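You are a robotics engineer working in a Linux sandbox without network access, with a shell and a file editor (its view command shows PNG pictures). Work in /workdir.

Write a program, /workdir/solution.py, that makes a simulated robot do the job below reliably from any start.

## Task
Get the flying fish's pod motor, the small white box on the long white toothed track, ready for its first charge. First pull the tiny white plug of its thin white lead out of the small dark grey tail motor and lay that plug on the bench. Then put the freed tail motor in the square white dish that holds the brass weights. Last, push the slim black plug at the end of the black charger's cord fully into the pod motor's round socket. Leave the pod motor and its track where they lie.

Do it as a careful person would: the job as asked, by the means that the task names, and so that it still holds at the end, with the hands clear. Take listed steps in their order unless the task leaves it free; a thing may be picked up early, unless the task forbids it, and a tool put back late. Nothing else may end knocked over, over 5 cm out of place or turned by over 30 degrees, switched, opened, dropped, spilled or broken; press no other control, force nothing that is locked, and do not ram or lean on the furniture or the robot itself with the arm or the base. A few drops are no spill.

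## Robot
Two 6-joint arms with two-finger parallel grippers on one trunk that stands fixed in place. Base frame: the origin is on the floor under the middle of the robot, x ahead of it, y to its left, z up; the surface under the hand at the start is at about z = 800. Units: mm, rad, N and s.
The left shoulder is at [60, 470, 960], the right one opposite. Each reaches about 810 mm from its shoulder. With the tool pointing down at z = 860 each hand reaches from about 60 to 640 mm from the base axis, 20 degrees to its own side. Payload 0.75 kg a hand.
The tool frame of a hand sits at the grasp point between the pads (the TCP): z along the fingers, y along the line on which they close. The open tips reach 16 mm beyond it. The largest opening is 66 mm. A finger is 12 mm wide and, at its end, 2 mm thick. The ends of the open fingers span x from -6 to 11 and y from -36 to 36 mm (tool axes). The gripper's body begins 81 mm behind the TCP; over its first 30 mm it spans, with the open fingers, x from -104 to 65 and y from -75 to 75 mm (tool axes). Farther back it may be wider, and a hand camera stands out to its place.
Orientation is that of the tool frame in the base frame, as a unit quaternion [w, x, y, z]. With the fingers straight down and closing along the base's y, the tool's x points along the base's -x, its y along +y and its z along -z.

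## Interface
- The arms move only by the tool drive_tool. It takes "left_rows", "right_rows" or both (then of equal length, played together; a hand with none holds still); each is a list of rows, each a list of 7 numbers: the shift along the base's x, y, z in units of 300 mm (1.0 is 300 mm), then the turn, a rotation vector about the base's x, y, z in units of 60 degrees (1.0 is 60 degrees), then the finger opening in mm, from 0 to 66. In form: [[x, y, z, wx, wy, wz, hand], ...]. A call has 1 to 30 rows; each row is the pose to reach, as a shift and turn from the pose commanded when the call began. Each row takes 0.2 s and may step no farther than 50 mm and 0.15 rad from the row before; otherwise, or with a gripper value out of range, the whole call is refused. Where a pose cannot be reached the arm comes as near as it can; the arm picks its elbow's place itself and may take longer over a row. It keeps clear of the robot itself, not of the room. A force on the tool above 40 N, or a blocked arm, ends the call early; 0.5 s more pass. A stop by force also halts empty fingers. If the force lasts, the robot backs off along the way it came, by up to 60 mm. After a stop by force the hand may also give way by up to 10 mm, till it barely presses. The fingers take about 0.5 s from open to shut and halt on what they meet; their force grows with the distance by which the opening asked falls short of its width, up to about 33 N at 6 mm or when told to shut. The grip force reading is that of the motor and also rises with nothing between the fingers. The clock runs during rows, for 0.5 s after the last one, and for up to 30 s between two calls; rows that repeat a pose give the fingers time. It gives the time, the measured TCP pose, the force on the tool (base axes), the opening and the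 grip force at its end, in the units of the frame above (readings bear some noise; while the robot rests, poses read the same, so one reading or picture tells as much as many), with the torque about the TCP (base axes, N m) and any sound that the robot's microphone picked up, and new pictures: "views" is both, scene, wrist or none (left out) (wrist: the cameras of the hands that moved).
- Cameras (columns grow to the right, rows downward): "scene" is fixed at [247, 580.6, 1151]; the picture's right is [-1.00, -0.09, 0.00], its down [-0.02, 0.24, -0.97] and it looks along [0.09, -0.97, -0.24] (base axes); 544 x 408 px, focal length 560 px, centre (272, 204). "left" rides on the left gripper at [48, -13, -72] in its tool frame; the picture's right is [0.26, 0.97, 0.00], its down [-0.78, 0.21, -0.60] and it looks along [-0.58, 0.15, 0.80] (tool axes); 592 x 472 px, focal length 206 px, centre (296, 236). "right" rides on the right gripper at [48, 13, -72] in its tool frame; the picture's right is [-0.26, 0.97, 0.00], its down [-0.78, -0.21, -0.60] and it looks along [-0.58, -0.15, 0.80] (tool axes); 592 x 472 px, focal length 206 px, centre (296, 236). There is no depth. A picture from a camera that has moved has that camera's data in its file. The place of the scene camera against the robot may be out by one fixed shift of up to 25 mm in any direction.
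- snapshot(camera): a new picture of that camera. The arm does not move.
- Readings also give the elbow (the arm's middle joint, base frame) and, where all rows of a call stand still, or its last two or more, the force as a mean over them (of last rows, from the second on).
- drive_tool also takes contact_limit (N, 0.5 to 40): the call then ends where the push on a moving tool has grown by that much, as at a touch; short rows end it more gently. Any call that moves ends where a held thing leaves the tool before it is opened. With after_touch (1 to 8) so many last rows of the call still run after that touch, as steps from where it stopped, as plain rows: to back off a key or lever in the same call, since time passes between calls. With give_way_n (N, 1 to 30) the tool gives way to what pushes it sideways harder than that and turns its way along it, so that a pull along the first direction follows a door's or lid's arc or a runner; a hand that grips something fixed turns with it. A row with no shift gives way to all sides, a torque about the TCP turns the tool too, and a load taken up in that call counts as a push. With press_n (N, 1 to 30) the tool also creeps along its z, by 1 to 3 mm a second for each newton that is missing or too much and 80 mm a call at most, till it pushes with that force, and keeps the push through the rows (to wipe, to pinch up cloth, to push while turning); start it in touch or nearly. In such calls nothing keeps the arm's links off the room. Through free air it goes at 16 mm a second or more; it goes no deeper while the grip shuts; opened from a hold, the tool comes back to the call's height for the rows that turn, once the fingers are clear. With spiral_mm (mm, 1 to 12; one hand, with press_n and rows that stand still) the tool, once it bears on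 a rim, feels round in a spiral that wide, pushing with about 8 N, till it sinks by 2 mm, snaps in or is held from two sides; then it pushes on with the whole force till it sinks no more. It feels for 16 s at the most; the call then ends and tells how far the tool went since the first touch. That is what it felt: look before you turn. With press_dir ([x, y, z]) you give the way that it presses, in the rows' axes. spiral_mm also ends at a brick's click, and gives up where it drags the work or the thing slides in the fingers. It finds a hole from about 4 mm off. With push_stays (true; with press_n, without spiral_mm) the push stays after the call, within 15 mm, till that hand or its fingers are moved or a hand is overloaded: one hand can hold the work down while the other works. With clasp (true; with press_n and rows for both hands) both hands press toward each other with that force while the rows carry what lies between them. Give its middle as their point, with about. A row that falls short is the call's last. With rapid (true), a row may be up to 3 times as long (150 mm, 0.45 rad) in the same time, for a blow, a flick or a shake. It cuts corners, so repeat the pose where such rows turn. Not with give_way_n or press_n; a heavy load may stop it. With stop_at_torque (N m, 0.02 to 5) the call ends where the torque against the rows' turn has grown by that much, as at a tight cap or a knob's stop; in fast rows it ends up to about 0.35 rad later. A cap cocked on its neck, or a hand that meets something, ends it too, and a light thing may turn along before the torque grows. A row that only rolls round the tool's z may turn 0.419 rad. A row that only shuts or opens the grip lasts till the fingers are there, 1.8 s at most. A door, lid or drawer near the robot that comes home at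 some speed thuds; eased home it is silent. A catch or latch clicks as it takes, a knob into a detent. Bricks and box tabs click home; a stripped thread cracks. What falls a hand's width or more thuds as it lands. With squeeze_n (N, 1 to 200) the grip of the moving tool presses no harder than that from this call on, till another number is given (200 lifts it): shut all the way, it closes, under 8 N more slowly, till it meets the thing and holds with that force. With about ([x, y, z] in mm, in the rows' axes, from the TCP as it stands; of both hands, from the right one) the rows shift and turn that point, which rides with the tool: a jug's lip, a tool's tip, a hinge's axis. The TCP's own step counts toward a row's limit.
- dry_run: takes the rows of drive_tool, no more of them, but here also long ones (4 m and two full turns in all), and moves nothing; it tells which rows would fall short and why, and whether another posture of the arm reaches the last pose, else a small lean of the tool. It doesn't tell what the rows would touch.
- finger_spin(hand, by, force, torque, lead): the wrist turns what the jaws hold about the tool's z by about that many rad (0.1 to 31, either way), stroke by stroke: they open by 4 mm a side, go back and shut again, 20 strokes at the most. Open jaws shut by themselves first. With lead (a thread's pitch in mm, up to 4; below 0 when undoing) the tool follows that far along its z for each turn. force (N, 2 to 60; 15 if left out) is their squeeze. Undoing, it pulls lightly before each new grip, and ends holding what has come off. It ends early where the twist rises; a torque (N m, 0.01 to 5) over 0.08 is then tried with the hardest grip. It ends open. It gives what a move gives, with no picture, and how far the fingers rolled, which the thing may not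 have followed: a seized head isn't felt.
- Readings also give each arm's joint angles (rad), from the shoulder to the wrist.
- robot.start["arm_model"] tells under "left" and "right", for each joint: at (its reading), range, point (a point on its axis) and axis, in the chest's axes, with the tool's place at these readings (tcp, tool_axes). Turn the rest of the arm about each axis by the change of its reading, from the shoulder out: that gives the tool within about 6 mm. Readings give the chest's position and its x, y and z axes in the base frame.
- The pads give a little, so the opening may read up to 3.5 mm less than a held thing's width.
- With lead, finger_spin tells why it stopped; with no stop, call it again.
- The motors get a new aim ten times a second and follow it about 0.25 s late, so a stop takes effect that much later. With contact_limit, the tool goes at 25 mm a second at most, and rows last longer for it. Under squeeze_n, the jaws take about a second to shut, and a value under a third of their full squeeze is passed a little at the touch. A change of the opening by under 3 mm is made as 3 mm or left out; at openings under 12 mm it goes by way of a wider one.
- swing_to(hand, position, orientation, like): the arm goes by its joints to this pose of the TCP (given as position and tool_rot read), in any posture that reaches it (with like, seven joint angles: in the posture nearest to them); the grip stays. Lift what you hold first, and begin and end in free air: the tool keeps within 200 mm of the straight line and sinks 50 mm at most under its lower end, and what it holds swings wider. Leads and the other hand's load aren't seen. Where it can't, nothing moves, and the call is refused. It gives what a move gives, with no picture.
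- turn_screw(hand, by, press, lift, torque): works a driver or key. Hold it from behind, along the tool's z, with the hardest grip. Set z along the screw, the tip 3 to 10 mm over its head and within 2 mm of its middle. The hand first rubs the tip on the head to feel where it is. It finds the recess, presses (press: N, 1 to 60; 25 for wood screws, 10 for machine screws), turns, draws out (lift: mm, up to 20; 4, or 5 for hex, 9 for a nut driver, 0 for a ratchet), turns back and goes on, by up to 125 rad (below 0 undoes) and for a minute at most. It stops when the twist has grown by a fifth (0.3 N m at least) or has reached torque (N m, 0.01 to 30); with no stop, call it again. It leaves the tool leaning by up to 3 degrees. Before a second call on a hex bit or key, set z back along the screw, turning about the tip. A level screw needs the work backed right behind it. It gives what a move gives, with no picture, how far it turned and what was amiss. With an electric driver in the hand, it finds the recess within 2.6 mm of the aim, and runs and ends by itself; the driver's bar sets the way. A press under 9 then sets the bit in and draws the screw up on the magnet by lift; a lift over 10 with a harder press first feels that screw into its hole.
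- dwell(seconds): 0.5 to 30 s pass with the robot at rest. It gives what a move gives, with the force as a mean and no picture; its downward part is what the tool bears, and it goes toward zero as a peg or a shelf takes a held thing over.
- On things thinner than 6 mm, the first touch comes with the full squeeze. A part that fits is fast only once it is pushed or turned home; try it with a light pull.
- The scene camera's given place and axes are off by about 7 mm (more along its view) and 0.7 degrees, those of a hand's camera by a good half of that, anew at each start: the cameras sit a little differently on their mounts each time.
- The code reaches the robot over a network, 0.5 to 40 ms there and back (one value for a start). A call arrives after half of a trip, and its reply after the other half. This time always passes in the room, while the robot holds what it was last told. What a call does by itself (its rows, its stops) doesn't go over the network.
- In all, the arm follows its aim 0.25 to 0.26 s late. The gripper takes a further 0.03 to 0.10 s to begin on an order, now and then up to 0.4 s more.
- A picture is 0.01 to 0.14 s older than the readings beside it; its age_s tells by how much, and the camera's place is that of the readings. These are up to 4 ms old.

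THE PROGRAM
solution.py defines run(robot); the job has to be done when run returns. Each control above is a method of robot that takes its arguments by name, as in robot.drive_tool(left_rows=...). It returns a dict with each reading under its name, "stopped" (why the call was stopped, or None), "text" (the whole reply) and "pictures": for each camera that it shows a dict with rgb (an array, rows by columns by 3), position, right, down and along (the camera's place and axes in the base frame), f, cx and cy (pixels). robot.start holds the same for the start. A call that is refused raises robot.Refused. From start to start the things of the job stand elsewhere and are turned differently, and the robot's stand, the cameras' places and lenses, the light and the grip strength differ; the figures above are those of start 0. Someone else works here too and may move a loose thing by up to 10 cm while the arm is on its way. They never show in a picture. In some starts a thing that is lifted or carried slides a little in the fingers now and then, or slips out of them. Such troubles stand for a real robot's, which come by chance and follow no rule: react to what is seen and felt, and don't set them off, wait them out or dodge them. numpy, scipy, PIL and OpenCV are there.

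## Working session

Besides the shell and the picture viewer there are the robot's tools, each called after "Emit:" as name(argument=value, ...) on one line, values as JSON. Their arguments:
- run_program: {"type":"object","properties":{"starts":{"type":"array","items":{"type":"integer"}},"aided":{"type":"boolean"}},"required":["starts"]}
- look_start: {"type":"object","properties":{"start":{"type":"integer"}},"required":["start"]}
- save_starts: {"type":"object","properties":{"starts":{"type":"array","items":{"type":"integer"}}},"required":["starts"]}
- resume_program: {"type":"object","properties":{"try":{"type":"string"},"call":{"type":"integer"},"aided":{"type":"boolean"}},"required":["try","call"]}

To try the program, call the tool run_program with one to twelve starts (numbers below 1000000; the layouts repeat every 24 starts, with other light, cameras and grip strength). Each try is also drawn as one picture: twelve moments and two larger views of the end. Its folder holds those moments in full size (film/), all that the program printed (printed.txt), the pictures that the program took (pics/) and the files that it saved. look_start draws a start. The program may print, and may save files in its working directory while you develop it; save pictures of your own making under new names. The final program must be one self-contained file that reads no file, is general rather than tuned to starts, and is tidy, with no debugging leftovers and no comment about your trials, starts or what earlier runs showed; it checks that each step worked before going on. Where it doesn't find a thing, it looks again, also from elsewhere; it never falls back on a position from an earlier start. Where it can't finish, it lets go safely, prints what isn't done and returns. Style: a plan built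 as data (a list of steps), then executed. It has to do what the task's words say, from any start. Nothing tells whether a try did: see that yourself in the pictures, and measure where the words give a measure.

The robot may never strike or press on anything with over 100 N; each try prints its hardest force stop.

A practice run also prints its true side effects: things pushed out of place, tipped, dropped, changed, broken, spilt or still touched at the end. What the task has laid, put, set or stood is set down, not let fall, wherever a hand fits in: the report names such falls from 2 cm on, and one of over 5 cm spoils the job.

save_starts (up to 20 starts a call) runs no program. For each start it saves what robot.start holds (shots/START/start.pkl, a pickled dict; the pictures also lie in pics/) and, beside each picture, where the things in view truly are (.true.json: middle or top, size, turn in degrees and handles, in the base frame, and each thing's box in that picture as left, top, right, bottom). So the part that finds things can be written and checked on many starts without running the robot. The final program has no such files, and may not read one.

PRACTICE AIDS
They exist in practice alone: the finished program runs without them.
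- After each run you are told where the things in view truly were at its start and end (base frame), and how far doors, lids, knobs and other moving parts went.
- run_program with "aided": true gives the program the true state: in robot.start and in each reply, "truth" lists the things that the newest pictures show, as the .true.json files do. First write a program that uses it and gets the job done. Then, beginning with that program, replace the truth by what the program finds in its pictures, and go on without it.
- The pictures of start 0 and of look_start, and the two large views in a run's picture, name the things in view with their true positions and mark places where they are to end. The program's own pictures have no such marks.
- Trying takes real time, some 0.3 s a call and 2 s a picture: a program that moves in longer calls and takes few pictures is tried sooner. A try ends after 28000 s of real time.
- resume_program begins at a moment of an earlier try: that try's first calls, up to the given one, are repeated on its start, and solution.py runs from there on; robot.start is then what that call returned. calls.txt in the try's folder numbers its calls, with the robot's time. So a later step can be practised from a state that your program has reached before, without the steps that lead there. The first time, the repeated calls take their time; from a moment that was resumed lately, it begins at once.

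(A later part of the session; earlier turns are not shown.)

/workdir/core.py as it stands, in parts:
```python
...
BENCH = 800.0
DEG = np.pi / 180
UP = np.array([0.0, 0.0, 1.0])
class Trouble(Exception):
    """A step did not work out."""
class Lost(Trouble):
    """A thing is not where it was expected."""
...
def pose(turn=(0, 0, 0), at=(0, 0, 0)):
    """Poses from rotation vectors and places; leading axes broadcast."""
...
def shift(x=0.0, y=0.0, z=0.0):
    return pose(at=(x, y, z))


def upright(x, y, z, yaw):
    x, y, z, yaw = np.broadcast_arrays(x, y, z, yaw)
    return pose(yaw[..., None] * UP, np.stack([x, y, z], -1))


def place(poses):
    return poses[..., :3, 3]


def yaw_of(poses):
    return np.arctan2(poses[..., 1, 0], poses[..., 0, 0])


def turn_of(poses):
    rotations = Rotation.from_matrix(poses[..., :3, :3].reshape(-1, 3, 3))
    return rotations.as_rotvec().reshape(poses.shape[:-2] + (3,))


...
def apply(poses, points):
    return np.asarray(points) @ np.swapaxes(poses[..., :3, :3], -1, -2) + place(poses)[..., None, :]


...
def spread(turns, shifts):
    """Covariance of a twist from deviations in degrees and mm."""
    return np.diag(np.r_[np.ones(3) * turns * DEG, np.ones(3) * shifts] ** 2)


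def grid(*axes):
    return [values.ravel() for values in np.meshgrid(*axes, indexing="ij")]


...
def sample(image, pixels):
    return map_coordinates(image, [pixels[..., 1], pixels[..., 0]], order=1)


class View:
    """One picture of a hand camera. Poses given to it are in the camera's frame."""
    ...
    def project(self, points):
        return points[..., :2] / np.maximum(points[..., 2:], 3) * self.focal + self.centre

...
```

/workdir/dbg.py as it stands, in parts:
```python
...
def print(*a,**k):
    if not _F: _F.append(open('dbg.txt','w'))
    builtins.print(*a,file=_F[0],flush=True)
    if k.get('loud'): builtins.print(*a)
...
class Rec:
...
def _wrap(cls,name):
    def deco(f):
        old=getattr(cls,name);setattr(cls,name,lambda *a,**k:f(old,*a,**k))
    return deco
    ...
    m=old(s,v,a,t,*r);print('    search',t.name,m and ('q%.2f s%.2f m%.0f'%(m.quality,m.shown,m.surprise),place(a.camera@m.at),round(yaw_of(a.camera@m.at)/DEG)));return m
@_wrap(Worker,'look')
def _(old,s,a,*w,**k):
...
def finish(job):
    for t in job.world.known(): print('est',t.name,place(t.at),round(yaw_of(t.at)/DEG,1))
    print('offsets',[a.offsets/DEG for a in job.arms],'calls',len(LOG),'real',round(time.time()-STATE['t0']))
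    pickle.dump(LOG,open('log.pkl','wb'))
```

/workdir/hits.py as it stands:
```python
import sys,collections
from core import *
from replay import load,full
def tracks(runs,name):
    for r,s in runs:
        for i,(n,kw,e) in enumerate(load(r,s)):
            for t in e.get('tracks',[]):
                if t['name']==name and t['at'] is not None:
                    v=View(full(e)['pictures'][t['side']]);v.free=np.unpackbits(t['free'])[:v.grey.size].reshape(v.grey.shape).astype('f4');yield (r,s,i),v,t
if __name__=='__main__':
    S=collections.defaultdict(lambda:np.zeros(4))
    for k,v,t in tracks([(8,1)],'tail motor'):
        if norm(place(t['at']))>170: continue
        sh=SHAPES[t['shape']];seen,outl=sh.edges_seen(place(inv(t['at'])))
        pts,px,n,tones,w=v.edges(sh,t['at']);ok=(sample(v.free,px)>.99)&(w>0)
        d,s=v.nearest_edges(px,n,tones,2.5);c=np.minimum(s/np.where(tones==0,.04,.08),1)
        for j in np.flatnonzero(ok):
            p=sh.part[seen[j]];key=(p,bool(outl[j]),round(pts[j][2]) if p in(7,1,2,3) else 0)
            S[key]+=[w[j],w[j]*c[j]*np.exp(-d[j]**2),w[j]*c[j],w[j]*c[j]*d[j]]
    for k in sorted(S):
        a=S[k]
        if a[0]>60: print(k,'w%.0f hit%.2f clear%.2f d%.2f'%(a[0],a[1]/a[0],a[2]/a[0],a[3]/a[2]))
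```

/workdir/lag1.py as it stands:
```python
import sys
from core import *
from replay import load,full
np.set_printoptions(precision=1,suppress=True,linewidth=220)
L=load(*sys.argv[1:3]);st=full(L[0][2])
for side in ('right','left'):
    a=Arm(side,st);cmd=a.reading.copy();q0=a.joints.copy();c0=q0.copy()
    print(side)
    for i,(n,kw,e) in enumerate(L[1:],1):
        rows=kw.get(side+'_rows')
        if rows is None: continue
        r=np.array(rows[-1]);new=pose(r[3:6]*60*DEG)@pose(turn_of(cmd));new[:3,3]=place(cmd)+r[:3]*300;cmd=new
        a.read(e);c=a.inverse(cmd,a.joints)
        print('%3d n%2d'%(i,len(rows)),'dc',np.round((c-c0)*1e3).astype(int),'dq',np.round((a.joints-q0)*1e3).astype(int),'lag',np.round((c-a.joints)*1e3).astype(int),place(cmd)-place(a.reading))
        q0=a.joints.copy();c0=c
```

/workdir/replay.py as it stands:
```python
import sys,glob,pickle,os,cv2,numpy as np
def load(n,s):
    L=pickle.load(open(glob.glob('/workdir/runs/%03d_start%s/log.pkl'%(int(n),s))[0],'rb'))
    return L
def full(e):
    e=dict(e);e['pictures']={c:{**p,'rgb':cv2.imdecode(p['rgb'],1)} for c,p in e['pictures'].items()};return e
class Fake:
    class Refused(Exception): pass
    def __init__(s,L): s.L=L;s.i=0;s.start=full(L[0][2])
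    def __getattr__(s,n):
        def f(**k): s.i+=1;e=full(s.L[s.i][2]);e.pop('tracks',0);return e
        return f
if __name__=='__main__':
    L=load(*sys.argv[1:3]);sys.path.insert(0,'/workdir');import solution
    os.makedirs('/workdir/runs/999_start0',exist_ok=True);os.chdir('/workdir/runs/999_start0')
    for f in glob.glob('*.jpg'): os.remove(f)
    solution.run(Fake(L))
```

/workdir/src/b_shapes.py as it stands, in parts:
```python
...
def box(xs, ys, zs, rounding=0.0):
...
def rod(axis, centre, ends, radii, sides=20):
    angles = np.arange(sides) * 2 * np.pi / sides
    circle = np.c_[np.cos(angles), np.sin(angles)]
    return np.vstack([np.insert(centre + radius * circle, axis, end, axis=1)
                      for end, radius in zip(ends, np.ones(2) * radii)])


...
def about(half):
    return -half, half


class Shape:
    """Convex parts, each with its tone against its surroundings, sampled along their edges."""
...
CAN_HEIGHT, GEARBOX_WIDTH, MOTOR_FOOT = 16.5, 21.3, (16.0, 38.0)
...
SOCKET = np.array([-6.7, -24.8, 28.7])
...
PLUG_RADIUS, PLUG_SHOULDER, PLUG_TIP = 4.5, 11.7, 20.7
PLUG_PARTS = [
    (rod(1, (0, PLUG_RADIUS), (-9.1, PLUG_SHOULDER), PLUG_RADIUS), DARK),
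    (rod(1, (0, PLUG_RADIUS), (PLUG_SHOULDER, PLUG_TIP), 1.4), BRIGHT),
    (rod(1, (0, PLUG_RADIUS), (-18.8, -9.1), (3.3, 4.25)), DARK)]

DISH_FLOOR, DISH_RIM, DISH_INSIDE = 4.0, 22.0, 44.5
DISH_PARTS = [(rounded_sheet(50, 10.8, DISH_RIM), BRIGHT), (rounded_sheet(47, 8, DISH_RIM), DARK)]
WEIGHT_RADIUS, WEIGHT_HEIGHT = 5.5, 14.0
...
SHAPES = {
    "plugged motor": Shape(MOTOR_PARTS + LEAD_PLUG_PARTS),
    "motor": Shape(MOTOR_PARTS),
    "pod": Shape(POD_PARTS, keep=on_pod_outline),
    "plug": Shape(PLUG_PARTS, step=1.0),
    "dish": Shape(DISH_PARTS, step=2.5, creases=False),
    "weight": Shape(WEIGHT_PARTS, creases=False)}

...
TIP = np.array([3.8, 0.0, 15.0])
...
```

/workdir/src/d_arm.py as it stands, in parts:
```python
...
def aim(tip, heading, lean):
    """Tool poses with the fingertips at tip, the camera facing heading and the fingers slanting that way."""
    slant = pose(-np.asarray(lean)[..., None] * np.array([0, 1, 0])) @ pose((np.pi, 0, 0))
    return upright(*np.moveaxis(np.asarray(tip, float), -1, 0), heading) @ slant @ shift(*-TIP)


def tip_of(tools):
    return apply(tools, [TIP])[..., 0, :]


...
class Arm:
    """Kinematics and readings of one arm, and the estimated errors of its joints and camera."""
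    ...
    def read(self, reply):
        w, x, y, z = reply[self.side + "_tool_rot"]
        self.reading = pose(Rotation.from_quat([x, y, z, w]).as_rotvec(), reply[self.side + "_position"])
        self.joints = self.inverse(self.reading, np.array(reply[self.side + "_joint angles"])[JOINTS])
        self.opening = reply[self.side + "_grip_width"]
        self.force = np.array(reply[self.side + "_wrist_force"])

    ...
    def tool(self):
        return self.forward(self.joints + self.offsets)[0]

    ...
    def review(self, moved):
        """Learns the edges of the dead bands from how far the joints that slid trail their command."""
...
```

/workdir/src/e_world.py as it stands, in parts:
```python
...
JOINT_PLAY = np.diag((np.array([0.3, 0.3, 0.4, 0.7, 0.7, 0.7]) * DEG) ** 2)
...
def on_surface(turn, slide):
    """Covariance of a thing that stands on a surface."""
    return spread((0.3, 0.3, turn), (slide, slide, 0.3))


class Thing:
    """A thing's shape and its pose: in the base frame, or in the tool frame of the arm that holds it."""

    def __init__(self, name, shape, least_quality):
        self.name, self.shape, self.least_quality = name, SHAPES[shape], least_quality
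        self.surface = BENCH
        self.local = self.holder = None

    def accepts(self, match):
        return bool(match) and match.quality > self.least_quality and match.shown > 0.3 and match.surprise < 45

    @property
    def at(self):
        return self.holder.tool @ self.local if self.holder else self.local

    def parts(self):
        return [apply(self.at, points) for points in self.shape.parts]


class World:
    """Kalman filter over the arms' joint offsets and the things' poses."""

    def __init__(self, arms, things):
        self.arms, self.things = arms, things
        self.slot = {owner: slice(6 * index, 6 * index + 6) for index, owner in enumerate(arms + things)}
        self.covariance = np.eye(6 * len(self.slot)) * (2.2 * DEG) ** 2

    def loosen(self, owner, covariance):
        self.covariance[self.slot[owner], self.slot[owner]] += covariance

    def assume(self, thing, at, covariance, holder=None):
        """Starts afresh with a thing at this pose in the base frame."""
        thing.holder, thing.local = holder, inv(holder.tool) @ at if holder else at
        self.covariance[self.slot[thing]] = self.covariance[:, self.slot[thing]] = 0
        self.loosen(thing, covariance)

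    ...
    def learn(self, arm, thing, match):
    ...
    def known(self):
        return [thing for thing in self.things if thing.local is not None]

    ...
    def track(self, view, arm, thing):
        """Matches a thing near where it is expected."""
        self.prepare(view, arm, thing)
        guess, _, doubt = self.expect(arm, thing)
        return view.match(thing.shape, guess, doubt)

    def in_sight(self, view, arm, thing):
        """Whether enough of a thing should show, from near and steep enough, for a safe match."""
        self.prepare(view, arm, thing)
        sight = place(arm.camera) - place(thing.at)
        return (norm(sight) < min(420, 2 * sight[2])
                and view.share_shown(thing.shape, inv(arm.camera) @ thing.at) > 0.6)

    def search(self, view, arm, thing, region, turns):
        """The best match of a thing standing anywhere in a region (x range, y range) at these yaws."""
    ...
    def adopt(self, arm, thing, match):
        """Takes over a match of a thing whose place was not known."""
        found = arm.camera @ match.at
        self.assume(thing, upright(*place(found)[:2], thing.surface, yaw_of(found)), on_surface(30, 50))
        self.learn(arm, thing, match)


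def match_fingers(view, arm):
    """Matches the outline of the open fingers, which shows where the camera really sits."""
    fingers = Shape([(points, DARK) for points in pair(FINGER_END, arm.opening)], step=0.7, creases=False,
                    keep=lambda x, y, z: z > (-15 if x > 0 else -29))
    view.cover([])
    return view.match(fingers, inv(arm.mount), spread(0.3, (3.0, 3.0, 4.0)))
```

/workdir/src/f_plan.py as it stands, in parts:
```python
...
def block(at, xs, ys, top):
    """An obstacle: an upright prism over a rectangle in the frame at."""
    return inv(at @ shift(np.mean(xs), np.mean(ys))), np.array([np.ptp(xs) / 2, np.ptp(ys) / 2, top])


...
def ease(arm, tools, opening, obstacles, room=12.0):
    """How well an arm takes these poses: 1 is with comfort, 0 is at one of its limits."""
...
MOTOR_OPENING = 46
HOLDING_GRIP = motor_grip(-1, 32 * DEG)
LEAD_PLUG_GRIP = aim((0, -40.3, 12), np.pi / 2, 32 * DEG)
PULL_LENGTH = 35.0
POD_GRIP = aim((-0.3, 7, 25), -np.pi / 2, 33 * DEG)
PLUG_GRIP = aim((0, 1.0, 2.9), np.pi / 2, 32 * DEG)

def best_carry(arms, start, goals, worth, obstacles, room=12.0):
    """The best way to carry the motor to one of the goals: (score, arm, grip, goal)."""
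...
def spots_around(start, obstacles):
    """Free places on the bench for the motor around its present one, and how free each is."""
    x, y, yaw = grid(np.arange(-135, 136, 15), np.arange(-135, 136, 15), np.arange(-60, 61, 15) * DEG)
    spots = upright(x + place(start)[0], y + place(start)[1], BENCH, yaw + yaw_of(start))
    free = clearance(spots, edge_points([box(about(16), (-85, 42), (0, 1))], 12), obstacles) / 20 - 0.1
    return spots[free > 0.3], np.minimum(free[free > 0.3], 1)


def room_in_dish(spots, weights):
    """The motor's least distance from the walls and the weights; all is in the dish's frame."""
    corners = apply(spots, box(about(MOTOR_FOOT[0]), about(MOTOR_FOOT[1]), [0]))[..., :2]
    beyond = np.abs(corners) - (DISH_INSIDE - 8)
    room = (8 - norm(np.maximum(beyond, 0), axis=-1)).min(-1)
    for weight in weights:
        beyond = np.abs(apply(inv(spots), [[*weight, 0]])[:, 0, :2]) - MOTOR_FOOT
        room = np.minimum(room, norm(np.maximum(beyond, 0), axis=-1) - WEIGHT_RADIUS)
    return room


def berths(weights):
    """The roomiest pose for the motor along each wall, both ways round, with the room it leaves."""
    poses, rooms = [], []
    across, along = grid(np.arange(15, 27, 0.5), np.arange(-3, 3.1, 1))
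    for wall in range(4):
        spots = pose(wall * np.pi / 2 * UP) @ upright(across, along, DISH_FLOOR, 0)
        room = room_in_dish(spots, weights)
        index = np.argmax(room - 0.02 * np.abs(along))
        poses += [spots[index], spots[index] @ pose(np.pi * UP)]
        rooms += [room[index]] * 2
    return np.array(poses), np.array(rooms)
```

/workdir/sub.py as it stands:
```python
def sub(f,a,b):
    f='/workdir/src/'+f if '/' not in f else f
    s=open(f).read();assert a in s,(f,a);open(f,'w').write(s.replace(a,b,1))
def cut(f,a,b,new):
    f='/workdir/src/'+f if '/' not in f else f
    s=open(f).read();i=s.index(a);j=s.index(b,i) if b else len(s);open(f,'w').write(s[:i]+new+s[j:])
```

View /workdir/v/a.png

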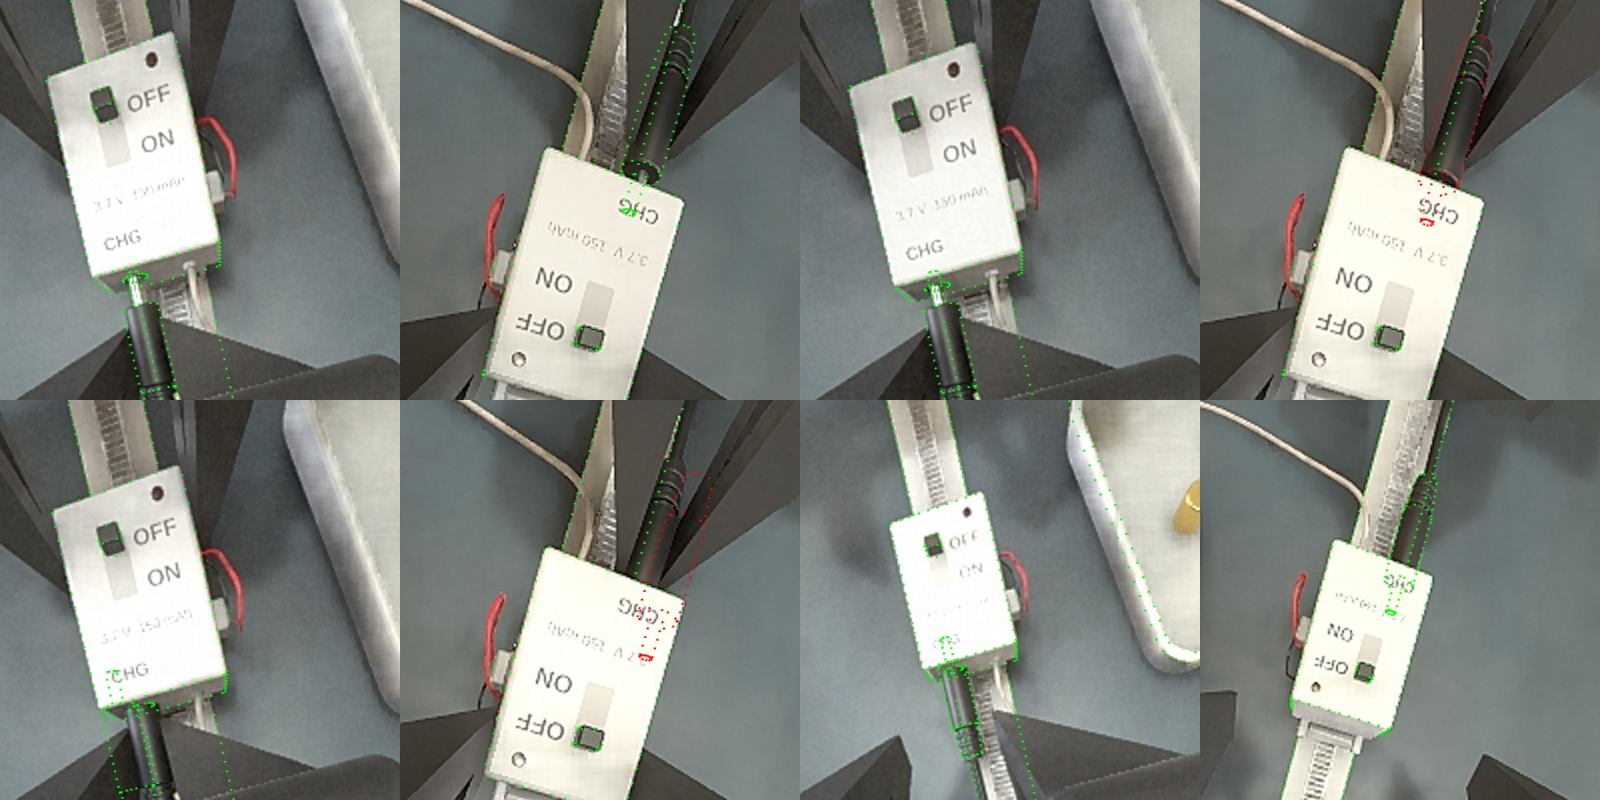

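```bash
cd /workdir
python3 - <<'E'
from replay import *
L=load(10,0);print({k:v for k,v in L[59][2].items() if 'heard' in k or 'sound' in k})
from sub import *
sub('b_shapes.py','''    "plug": Shape(PLUG_PARTS, step=1.0),
''','''    "plug": Shape(PLUG_PARTS, step=1.0),
    "seated plug": Shape(PLUG_PARTS[::2], step=1.0),
''')
sub('b_shapes.py','4.0, 22.0, 44.5','4.0, 22.0, 45.5')
cut('e_world.py','class Thing:','class World:','''class Thing:
    """A thing's shape and its pose: in the base frame, or in the tool frame of the arm that holds it."""

    def __init__(self, name, shape, width, quality_to_track, quality_to_find, surface=BENCH):
        self.name, self.shape, self.width, self.surface = name, SHAPES[shape], width, surface
        self.quality_to_track, self.quality_to_find = quality_to_track, quality_to_find
        self.local = self.holder = self.taken_from = None

    def accepts(self, match):
        return (bool(match) and match.quality > self.quality_to_track
                and match.shown > 0.2 and match.surprise < 45)

    def forget(self):
        self.local = self.holder = None

    @property
    def at(self):
        return self.holder.tool @ self.local if self.holder else self.local

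    def parts(self):
        return [apply(self.at, points) for points in self.shape.parts]


''')
open('src/e_world.py','a').write('''

def find_weights(view, dish_at):
    """Where brass weights stand in the dish's frame, told by their colour."""
    warmth = (view.rgb[..., 0] - view.rgb[..., 2]) / (3 * view.grey + 30)
    centres = np.transpose(grid(*[np.arange(-40, 40.1, 1)] * 2))
    body = rod(2, (0, 0), DISH_FLOOR + np.array([3, WEIGHT_HEIGHT]), WEIGHT_RADIUS - 1, 8)
    points = np.insert(centres, 2, 0, axis=1)[:, None] + body
    values = sample(warmth, view.project(apply(dish_at, points)))
    brass = np.clip((values - np.median(values) - 0.03) / 0.06, 0, 1).mean(1)
    weights = []
    while brass.max() > 0.65:
        distance = norm(centres - centres[brass.argmax()], axis=1)
        weights.append(centres[(distance < 4) & (brass > brass.max() - 0.1)].mean(0))
        brass[distance < 2 * WEIGHT_RADIUS] = 0
    return weights
''')
cut('f_plan.py','def berths(weights):',None,'''def wall_spots(across, along):
    """Poses for the motor along each wall of the dish, both ways round."""
    wall, way = (angles[:, None] for angles in grid(np.arange(4) * np.pi / 2, [0, np.pi]))
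    return upright(0, 0, 0, wall) @ upright(across, along, DISH_FLOOR, way)


def berths(weights):
    """The roomiest pose for the motor along each wall, with the room it leaves."""
    across, along = grid(np.arange(15, 28, 0.5), np.arange(-3, 3.1, 1))
    spots = wall_spots(across, along)
    rooms = np.array([room_in_dish(row, weights) for row in spots])
    best = np.arange(len(spots)), np.argmax(rooms - 0.02 * np.abs(along), axis=1)
    return spots[best], rooms[best]


def new_place_for(weight, others, berth):
    """A place near by in the dish where a weight is clear of the berth, the walls and the others."""
    places = np.transpose(grid(*[np.arange(-30, 30.1, 2)] * 2))
    room = np.min([gap_to_motor(berth, places) - 2, DISH_INSIDE - np.abs(places).max(1) - 13,
                   *(norm(places - other, axis=1) - 18 for other in others)], 0)
    way = norm(places - weight, axis=1)
    return places[np.argmax(np.where(way <= WEIGHT_SHIFT, np.minimum(room, 7) - 0.1 * way, -np.inf))]


def best_grip(arms, grips, frames, opening, obstacles, room=12.0):
    """The arm and the grip, of those listed in the order of preference, that suit all these frames."""
    scores = np.array([np.min([ease(arm, at @ grips, opening, obstacles, room) for at in frames], 0)
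                       for arm in arms])
    scores -= 0.3 * np.linspace(0, 1, len(grips))
    arm, grip = np.unravel_index(scores.argmax(), scores.shape)
    return scores.max(), arms[arm], grips[grip]


def all_round(tip, leans):
    lean, heading = grid(np.array(leans) * DEG, np.arange(0, 360, 15) * DEG)
    return aim(tip, heading, lean)
''')
cut('f_plan.py','def room_in_dish','def wall_spots','''def gap_to_motor(spots, weights):
    """The distance between the motor's foot and weights."""
    beyond = np.abs(apply(inv(spots), np.insert(weights, 2, 0, axis=-1))[..., :2]) - MOTOR_FOOT
    return norm(np.maximum(beyond, 0), axis=-1) - WEIGHT_RADIUS


def room_in_dish(spots, weights):
    """The motor's least distance from the walls and the weights; all is in the dish's frame."""
    corners = apply(spots, box(about(MOTOR_FOOT[0]), about(MOTOR_FOOT[1]), [0]))[..., :2]
    to_walls = 8 - norm(np.maximum(np.abs(corners) - (DISH_INSIDE - 8), 0), axis=-1)
    return np.hstack([to_walls, gap_to_motor(spots, np.reshape(weights, (-1, 2)))]).min(1)


''')
sub('f_plan.py','PULL_LENGTH = 35.0\n','PULL_LENGTH = 35.0\nWEIGHT_OPENING, WEIGHT_SHIFT = 24, 35.0\n')
sub('f_plan.py','PLUG_GRIP = aim((0, 1.0, 2.9)','PLUG_GRIP = aim((0, 1.0, 4.9)')
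E
cat > src/g_worker.py <<'E'


# ---------------------------------------------------------------- moving and looking

TRAVEL_HEIGHT = BENCH + 95
WORK_AREA = ((230, 680), (-420, 260))
ALL_YAWS = np.arange(0, 360, 8) * DEG
SLIP = spread((3, 0.7, 0.7), (0.3, 2, 2))


def lookout(x, y):
    """A pose from which the camera overlooks the bench around (x, y)."""
    return aim((x - 25, y, BENCH + 185), np.pi, -15 * DEG)


class Worker:
    """Moves the arms and keeps the world up to date."""

    def __init__(self, robot):
        self.robot = robot
        self.left, self.right = self.arms = [Arm(side, robot.start) for side in ("left", "right")]
        self.pod = Thing("pod motor", "pod", 30, 0.55, 0.66)
        self.dish = Thing("dish", "dish", 100, 0.5, 0.61)
        self.motor = Thing("tail motor", "plugged motor", GEARBOX_WIDTH, 0.38, 0.52)
        self.plug = Thing("charger plug", "plug", 2 * PLUG_RADIUS, 0.4, 0.61)
        self.weight = Thing("weight", "weight", 2 * WEIGHT_RADIUS, 0.4, 1, BENCH + DISH_FLOOR)
        self.world = World(self.arms, [self.pod, self.dish, self.motor, self.plug, self.weight])
        self.weights = []
        self.view = None

    def held_by(self, arm):
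        return next((thing for thing in self.world.known() if thing.holder is arm), None)

    def take_in(self, reply, driven):
        for arm in self.arms:
            before = arm.joints
            arm.read(reply)
            share = min(1, norm(arm.joints - before) / 0.5)
            self.world.loosen(arm, share * JOINT_PLAY)
            if self.held_by(arm):
                self.world.loosen(self.held_by(arm), share * SLIP)
            if reply["stopped"] and arm in driven:
                arm.command, arm.band = arm.joints, arm.band - arm.band.mean(0)
            else:
                arm.review(arm.joints - before)
        return reply

    def drive(self, paths, **options):
        """Plays tool paths, {arm: poses}, together; gives the last reply."""
        length = max(map(len, paths.values()))
        for first in range(0, length, 28):
            indices = [*range(first, min(first + 28, length))]
            indices.append(indices[-1])
            rows = {arm.side + "_rows": arm.rows(path[np.minimum(indices, len(path) - 1)])
                    for arm, path in paths.items()}
            reply = self.take_in(self.robot.drive_tool(views="none", **rows, **options), paths)
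            if reply["stopped"] and not options:
                raise Trouble(f"a move was stopped: {reply['stopped']}")
        return reply

    def move(self, arm, goal, step=30.0, within=4.0):
        """Goes straight to a pose and trims the place until the readings are within this distance."""
        for _ in range(6):
            self.drive({arm: arm.path(goal, step)})
            if norm(tip_of(goal) - tip_of(arm.tool)) < within:
                return
            step = min(step, 5.0)

    def travel(self, arm, goal, height=TRAVEL_HEIGHT):
        """Goes to a pose by way of a safe height for the fingertips."""
        for end in (arm.tool, goal):
            rise = height - tip_of(end)[2]
            if rise > 3:
                self.move(arm, shift(z=rise) @ end, 25, 6.0)
        self.move(arm, goal, 25)

    def stay(self, arm, rows, views="none", **options):
        still = {arm.side + "_rows": [[0.0] * 6 + [arm.asked_opening]] * rows}
        return self.take_in(self.robot.drive_tool(views=views, **still, **options), [arm])

    def set_fingers(self, arm, opening):
        arm.asked_opening = float(np.clip(opening, 0, 66))
        self.stay(arm, 3)

    def park(self, *arms):
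        for arm in arms:
            goal = lookout(320, 0.6 * arm.shoulder[1])
            if norm(place(goal) - place(arm.tool)) > 25:
                self.travel(arm, goal)

    def make_way_for(self, arm):
        self.park(*(other for other in self.arms if other is not arm))

    def look(self, arm, *wanted):
        """Takes a picture and learns from the things in it; gives the wanted ones that it missed."""
        self.view = View(self.stay(arm, 1, "wrist")["pictures"][arm.side])
        if not arm.calibrated:
            fingers = match_fingers(self.view, arm)
            if fingers and fingers.quality > 0.8:
                arm.mount, arm.calibrated = inv(fingers.at), True
        missed = list(wanted)
        for thing in [*wanted, *(thing for thing in self.world.known() if thing not in wanted)]:
            self.world.loosen(thing, spread((0, 0, 0.3), (0.3, 0.3, 0)))
            if thing in wanted or self.world.in_sight(self.view, arm, thing):
                match = self.world.track(self.view, arm, thing)
                if thing.accepts(match) and (thing in wanted or match.surprise < 20):
                    self.world.learn(arm, thing, match)
                    missed = [other for other in missed if other is not thing]
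        return missed

    def see(self, arm, *things):
        for thing in self.look(arm, *things):
            raise Lost(thing)

    def discover(self, arm, thing):
        """Searches the arm's last picture for a thing whose place is not known."""
        match = self.world.search(self.view, arm, thing, WORK_AREA, ALL_YAWS)
        if thing.accepts(match) and match.quality > thing.quality_to_find and match.shown > 0.7:
            self.world.adopt(arm, thing, match)

    def inspect(self, thing):
        """Looks at a thing from near by, clear of the fingers; gives the arm that looks."""
        views = all_round((0, 0, 10), (10, 20, 30, 40)) @ shift(-15, 0, -130)
        _, arm, view = best_grip(self.arms, views, [shift(*place(thing.at))], 66, [])
        self.make_way_for(arm)
        arm.asked_opening = 66.0
        self.travel(arm, shift(*place(thing.at)) @ view)
        self.see(arm, thing)
        return arm

    def servo(self, arm, things, goal, within, step=6.0, tries=5):
        """Looks and moves until the fingertips are at goal(), a pose worked out from these things."""
        for attempt in range(tries + 1):
            self.see(arm, *things)
            miss = inv(arm.tool) @ goal()
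            if norm(tip_of(miss) - TIP) < within and norm(turn_of(miss)) < 2.5 * DEG:
                return
            if attempt < tries:
                self.move(arm, goal(), step, 0.7 * within)
        if norm(tip_of(miss) - TIP) > 2 * within:
            raise Trouble(f"the {arm.side} hand does not get to its place")

    def obstacles(self, *left_out, weights=None):
        walls = ((46, 50), (-50, -46))
        blocks = {self.pod: [((-16, 25), about(28), 45), (about(11), about(175), 8)],
                  self.motor: [(about(16), about(42), 57)],
                  self.plug: [(about(5), about(21), 9)],
                  self.dish: [*[(wall, about(50), DISH_RIM) for wall in walls],
                              *[(about(50), wall, DISH_RIM) for wall in walls],
                              *[((x - 5, x + 5), (y - 5, y + 5), DISH_FLOOR + WEIGHT_HEIGHT)
                                for x, y in (self.weights if weights is None else weights)]]}
        return [block(thing.at, *size) for thing in self.world.known() if thing not in left_out
                for size in blocks.get(thing, [])]

    def reach(self, arm, thing, grip, opening, within=1.5, from_above=False):
        """Brings the open fingers around a thing, to a tool pose given in its frame."""
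        def short_by(distance):
            return thing.at @ (shift(z=distance) @ grip if from_above else grip @ shift(z=-distance))

        arm.asked_opening = opening
        self.travel(arm, short_by(45))
        self.servo(arm, [thing], lambda: short_by(45), 5.0, 12.0)
        self.move(arm, short_by(4), 8.0)
        self.servo(arm, [thing], lambda: short_by(0), within, 3.0)

    def pinch(self, arm, width, what):
        self.set_fingers(arm, 0)
        if not width - 4 <= arm.opening <= width + 2.5:
            raise Trouble(f"the {arm.side} fingers shut to {arm.opening} mm on the {what}")

    def grasp(self, arm, thing):
        """Shuts the fingers on a thing, which centres and squares it between them."""
        thing.taken_from = thing.at
        self.pinch(arm, thing.width, thing.name)
        local = inv(arm.tool) @ thing.at
        across = local[:3, 0] * np.sign(local[1, 0])
        local = pose(np.cross(across, (0, 1, 0)), TIP) @ shift(*-TIP) @ local
        local[1, 3] -= apply(local, [thing.shape.parts[0].mean(0)])[0, 1]
        self.world.assume(thing, arm.tool @ local, spread(1.5, 1.0), arm)

    def carry(self, thing, goal, lift):
        """Carries a held thing to this height above a pose, keeping it at least that high on the way."""
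        arm = thing.holder
        over = shift(z=lift) @ goal @ inv(thing.local)
        self.travel(arm, over, tip_of(over)[2])

    def set_down(self, thing, goal, opening, way_out=(0, 0, -45)):
        """Lowers a held thing onto the surface at a pose and lets go of it there."""
        arm = thing.holder
        self.move(arm, shift(z=-3) @ goal @ inv(thing.local), 3.0, 6.0)
        if place(thing.at)[2] > place(goal)[2] + 7:
            raise Trouble(f"the {thing.name} does not get down to its place")
        self.world.assume(thing, upright(*place(thing.at)[:2], place(goal)[2], yaw_of(thing.at)),
                          spread((1.5, 1.5, 3), (2, 2, 1)))
        self.back_off(arm, opening, way_out)

    def back_off(self, arm, opening, way=(0, 0, -45)):
        self.set_fingers(arm, opening)
        self.move(arm, arm.tool @ shift(*way), 8.0, 10.0)
E
cat > src/h_steps.py <<'E'


# ---------------------------------------------------------------- the steps of the job

LOOKOUTS = [((470, 70), (490, -170)), ((350, 50), (360, -230)), ((540, 130), (450, -300)),
            ((380, 0), (300, -330))]
ENOUGH_ROOM = 2.3


class Job(Worker):
    def survey(self):
        """Looks over the bench with both hands until every thing is found."""
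        def missing():
            return [thing for thing in (self.pod, self.dish, self.motor, self.plug) if thing.local is None]

        for spots in LOOKOUTS:
            if not missing():
                return
            for arm in self.arms:
                arm.asked_opening = 66.0
            self.drive({arm: arm.path(lookout(*spot), 30) for arm, spot in zip(self.arms, spots)})
            for arm in self.arms:
                self.look(arm)
                for thing in missing():
                    self.discover(arm, thing)
        for thing in missing():
            raise Lost(thing)

    def take_motor(self, arm, grip):
        self.make_way_for(arm)
        self.reach(arm, self.motor, grip, MOTOR_OPENING)
        self.grasp(arm, self.motor)

    def stage(self):
        """Moves the tail motor to where the left hand can hold it while the right one pulls its plug."""
        motor, obstacles = self.motor, self.obstacles(self.motor)
        spots, free = spots_around(motor.at, obstacles)
        worth = np.min([free, ease(self.left, spots @ HOLDING_GRIP, MOTOR_OPENING, obstacles),
                        ease(self.right, spots @ LEAD_PLUG_GRIP, 30, obstacles)], 0)
        worth -= 0.001 * norm(place(spots) - place(motor.at), axis=1)
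        score, arm, grip, goal = best_carry(self.arms, motor.at, spots, worth, obstacles)
        if score < 0:
            raise Trouble("there is no place for the tail motor that both hands reach")
        self.take_motor(arm, grip)
        self.carry(motor, goal, 14)
        self.servo(arm, [motor], lambda: shift(z=14) @ goal @ inv(motor.local), 4.0)
        self.set_down(motor, goal, MOTOR_OPENING)
        self.see(arm, motor)

    def unplug(self):
        left, right, motor = self.left, self.right, self.motor
        self.travel(right, motor.at @ shift(y=-70, z=60) @ LEAD_PLUG_GRIP)
        self.reach(left, motor, HOLDING_GRIP, MOTOR_OPENING)
        self.grasp(left, motor)
        self.see(left, motor)
        self.reach(right, motor, LEAD_PLUG_GRIP, 30, 1.2)
        self.pinch(right, 6.5, "lead's plug")
        self.look(right, motor)
        self.move(right, motor.at @ shift(y=-PULL_LENGTH) @ inv(motor.at) @ right.tool, 3.0)
        motor.shape = SHAPES["motor"]
        self.look(left, motor)
        self.look(right, motor)
        self.move(right, shift(z=BENCH + 1 - tip_of(right.tool)[2]) @ right.tool, 3.0, 4.0)
        self.back_off(right, 22)
        self.look(right, motor)
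        self.set_down(motor, upright(*place(motor.at)[:2], BENCH, yaw_of(motor.at)), MOTOR_OPENING)
        self.see(left, motor)

    def way_into_dish(self, spots, worth, weights=None):
        return best_carry(self.arms, self.motor.at, self.dish.at @ spots, worth,
                          self.obstacles(self.motor, weights=weights), 5.0)

    def free_berth(self):
        spots, rooms = berths(self.weights)
        return self.way_into_dish(spots, np.where(rooms > ENOUGH_ROOM, np.minimum(rooms / 4, 1), -1))

    def make_room(self):
        """Shifts weights a little within the dish until the motor fits along one of its walls."""
        for _ in range(4):
            arm = self.inspect(self.dish)
            self.weights = find_weights(self.view, inv(arm.camera) @ self.dish.at)
            if self.free_berth()[0] > 0:
                return
            options = []
            for berth in wall_spots(DISH_INSIDE - MOTOR_FOOT[0] - ENOUGH_ROOM, 0)[:, 0]:
                in_way = gap_to_motor(berth, np.array(self.weights)) < ENOUGH_ROOM
                if in_way.any():
                    weight, others = self.weights[in_way.argmax()], np.delete(self.weights, in_way.argmax(), 0)
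                    places = [weight, new_place_for(weight, others, berth)]
                    frames = [self.dish.at @ shift(*spot, DISH_FLOOR) for spot in places]
                    score, arm, grip = best_grip(self.arms, all_round((0, 0, 6), (20, 27, 34)), frames,
                                                 WEIGHT_OPENING, self.obstacles(weights=others), 5.0)
                    score = min(score, self.way_into_dish(berth[None], 1, others)[0]) / in_way.sum()
                    options.append((score, arm, grip, *frames))
            score, *how = max(options, key=lambda option: option[0], default=[-1])
            if score < 0:
                break
            self.shift_weight(*how)
        raise Trouble("there is no room for the tail motor in the dish")

    def shift_weight(self, arm, grip, start, goal):
        weight, dish = self.weight, self.dish
        goal = inv(dish.at) @ goal
        self.world.assume(weight, start @ pose(yaw_of(grip) * UP), on_surface(0.5, 2))
        grip = pose(-yaw_of(grip) * UP) @ grip @ np.eye(4)
        self.make_way_for(arm)
        self.reach(arm, weight, grip, WEIGHT_OPENING, from_above=True)
        self.grasp(arm, weight)
        spot = upright(*place(dish.at @ goal), yaw_of(weight.at))
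        self.carry(weight, spot, 6)
        self.set_down(weight, spot, WEIGHT_OPENING, 45 * arm.tool[2, :3])
        weight.forget()

    def stow(self):
        motor, dish = self.motor, self.dish
        score, arm, grip, goal = self.free_berth()
        if score < 0:
            raise Trouble("there is no room for the tail motor in the dish")
        berth = inv(dish.at) @ goal
        self.take_motor(arm, grip)
        self.carry(motor, dish.at @ berth, 27)
        for height, within in ((27, 2.5), (17, 1.3)):
            self.servo(arm, [motor, dish], lambda: shift(z=height) @ dish.at @ berth @ inv(motor.local),
                       within, 3.0)
        self.set_down(motor, dish.at @ berth, GEARBOX_WIDTH + 9)
        self.see(arm, motor, dish)

    def plug_offset(self):
        """Where the charger plug's tip is from the socket's mouth, by both cameras; y is its depth."""
        self.see(self.right, self.pod, self.plug)
        self.look(self.left, self.pod, self.plug)
        return apply(inv(self.pod.at) @ self.plug.at, [(0, PLUG_TIP, PLUG_RADIUS)])[0] - SOCKET

    def before_socket(self, gap, above=0.0):
        return self.pod.at @ shift(*SOCKET) @ shift(y=-gap - PLUG_TIP, z=above - PLUG_RADIUS)

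    def connect(self):
        left, right, pod, plug = self.left, self.right, self.pod, self.plug

        def tool_at(gap, above=0.0):
            return self.before_socket(gap, above) @ inv(plug.local)

        self.make_way_for(right)
        self.reach(right, plug, PLUG_GRIP, 30)
        self.move(right, shift(z=-3) @ right.tool, 2.0, 10.0)
        self.grasp(right, plug)
        self.see(right, plug)
        self.carry(plug, self.before_socket(50), 4)
        self.see(right, pod, plug)
        self.reach(left, pod, POD_GRIP, 58)
        self.pinch(left, pod.width, pod.name)
        self.world.loosen(pod, on_surface(2, 1.5))
        self.see(left, pod)
        for gap, above in ((14, 2), (6, 1)):
            self.move(right, tool_at(gap, above), 3.0, 1.5)
            self.plug_offset()
        for _ in range(6):
            self.move(right, tool_at(3), 1.5, 1.0)
            if norm(self.plug_offset()[::2]) < 0.9:
                break
        self.drive({right: right.path(tool_at(-6), 1.0)})
        self.world.loosen(pod, on_surface(0.5, 1))
        offset = self.plug_offset()
        way = (right.reading @ inv(right.tool) @ pod.at)[:3, 1]
        self.stay(right, 12, press_n=14, press_dir=way.tolist())
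        plug.shape = SHAPES["seated plug"]
        self.world.loosen(pod, on_surface(2, 3))
        self.world.assume(plug, self.before_socket(PLUG_SHOULDER - PLUG_TIP), spread(3, 4))
        self.back_off(right, 24)
        self.back_off(left, 58)
        self.plug_offset()
E
python3 - <<'E'
from sub import *
sub('h_steps.py','''        self.world.assume(weight, start @ pose(yaw_of(grip) * UP), on_surface(0.5, 2))
        grip = pose(-yaw_of(grip) * UP) @ grip @ np.eye(4)
''','''        square = pose(np.arctan2(grip[1, 1], grip[0, 1]) * UP)
        self.world.assume(weight, start @ square, on_surface(0.5, 2))
        grip = inv(square) @ grip
''')
sub('./dbg.py',"@_wrap(Worker,'look')",'''@_wrap(Job,'plug_offset')
def _(old,s):
    r=old(s);print('    REL',r,turn_of(inv(s.pod.at)@s.plug.at)/DEG);return r
_fw=find_weights
def find_weights(*a):
    r=_fw(*a);print('    weights',np.array(r).tolist() and np.array(r).round(1).tolist());return r
@_wrap(Worker,'look')''')
E
cat > exp.py <<'E'
def run(robot):
    job=Job(Rec(robot));s=job
    try:
        for f in (s.survey,s.stage,s.unplug,s.make_room,s.stow,s.connect): print('==',f.__name__);f()
    except Exception: print(traceback.format_exc()[-500:],loud=True)
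    finish(job)
E
./mk.sh
```

```text
{'heard': 'snap'}
```

Emit:
run_program(starts=[0])

```text
start 0: the program ran to its end; ended at 178 s after 98 calls; force stops 0; side effects: none; picture: runs/011_start0/film.png
truly, at the start (base frame, mm): tail motor middle [490.0, -130.0, 813.0], turned 0.0 degrees; parts dish middle [459.0, -18.0, 811.0], turned 95.0 degrees; charger plug middle [370.0, -261.0, 805.0], turned 0.0 degrees; pod motor middle [354.0, -24.0, 823.0], turned 0.0 degrees; toothed track middle [350.0, -25.0, 802.0], slid to -0.0 (shut -130.0, open 140.0); brass ballast weight middle [439.0, -20.0, 811.0], turned 95.0 degrees; brass ballast weight middle [457.0, 2.0, 811.0], turned 95.0 degrees; brass ballast weight middle [481.0, -36.0, 811.0], turned 95.0 degrees; rocker arm middle [490.0, -130.0, 840.0], turned to 0.0 degrees (shut 0.0, open 35.0); battery lid catch middle [493.0, 177.0, 832.0], slid to 0.0 (shut 0.0, open 7.0); charger cord middle [346.0, -399.0, 803.0]; battery lid middle [496.0, 210.0, 829.0], turned to -0.0 degrees (shut 0.0, open 105.0); dive key middle [536.0, 177.0, 829.0], slid to -0.0 (shut 0.0, open 2.0); tail lead middle [524.0, -117.0, 804.0]; climb key middle [559.0, 177.0, 829.0], slid to -0.0 (shut 0.0, open 2.0); remote control middle [530.0, 210.0, 814.0], turned -90.0 degrees
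truly, at the end (base frame, mm): tail lead plug middle [469.0, -170.0, 803.0], turned 39.0 degrees; tail motor middle [414.0, -117.0, 814.0], turned 45.0 degrees; parts dish middle [457.0, -15.0, 811.0], turned 93.0 degrees; charger plug middle [370.0, -261.0, 805.0], turned 0.0 degrees; pod motor middle [354.0, -24.0, 823.0], turned 0.0 degrees; charger cord middle [346.0, -399.0, 803.0]; rocker arm middle [415.0, -117.0, 841.0], turned to -0.0 degrees (shut 0.0, open 35.0); toothed track middle [350.0, -25.0, 802.0], slid to -0.0 (shut -130.0, open 140.0); pod power switch middle [347.0, -16.0, 843.0], slid to 0.0 (shut 0.0, open 6.0); battery charger middle [509.0, -447.0, 815.0], turned -2.0 degrees; brass ballast weight middle [437.0, -16.0, 811.0], turned 93.0 degrees; tail lead middle [524.0, -110.0, 803.0]; brass ballast weight middle [478.0, -33.0, 811.0], turned 93.0 degrees; brass ballast weight middle [456.0, 5.0, 811.0], turned 93.0 degrees
truly, parts that move: toothed track slides from -130 (shut) to 140 (open) mm: -0 at the start, -0 to -0 on the way, -0 at the end; rocker arm turns from 0 (shut) to 35 (open) degrees: 0 at the start, 0 to 0 on the way, -0 at the end; battery lid catch slides from 0 (shut) to 7 (open) mm: 0 at the start, 0 to 0 on the way, 0 at the end; battery lid turns from 0 (shut) to 105 (open) degrees: -0 at the start, -0 to -0 on the way, -0 at the end; dive key slides from 0 (shut) to 2 (open) mm: -0 at the start, -0 to -0 on the way, -0 at the end; climb key slides from 0 (shut) to 2 (open) mm: -0 at the start, -0 to -0 on the way, -0 at the end; tail right key slides from 0 (shut) to 2 (open) mm: -0 at the start, -0 to -0 on the way, -0 at the end; remote power switch slides from 0 (shut) to 8 (open) mm: 0 at the start, 0 to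 0 on the way, 0 at the end
ply = self.take_in(self.robot.drive_tool(views="none", **rows, **options), paths)
                         ~~~~~~~~~~~~~~~~~~~~~^^^^^^^^^^^^^^^^^^^^^^^^^^^^^^^^^
  File "solution.py", line 1244, in f
    o=getattr(s.r,name)(**kw);s.keep(name,kw,o)
           ~~~~~~~~~~~~^^
Refused: row 1 steps farther than a row can; nothing moved
```

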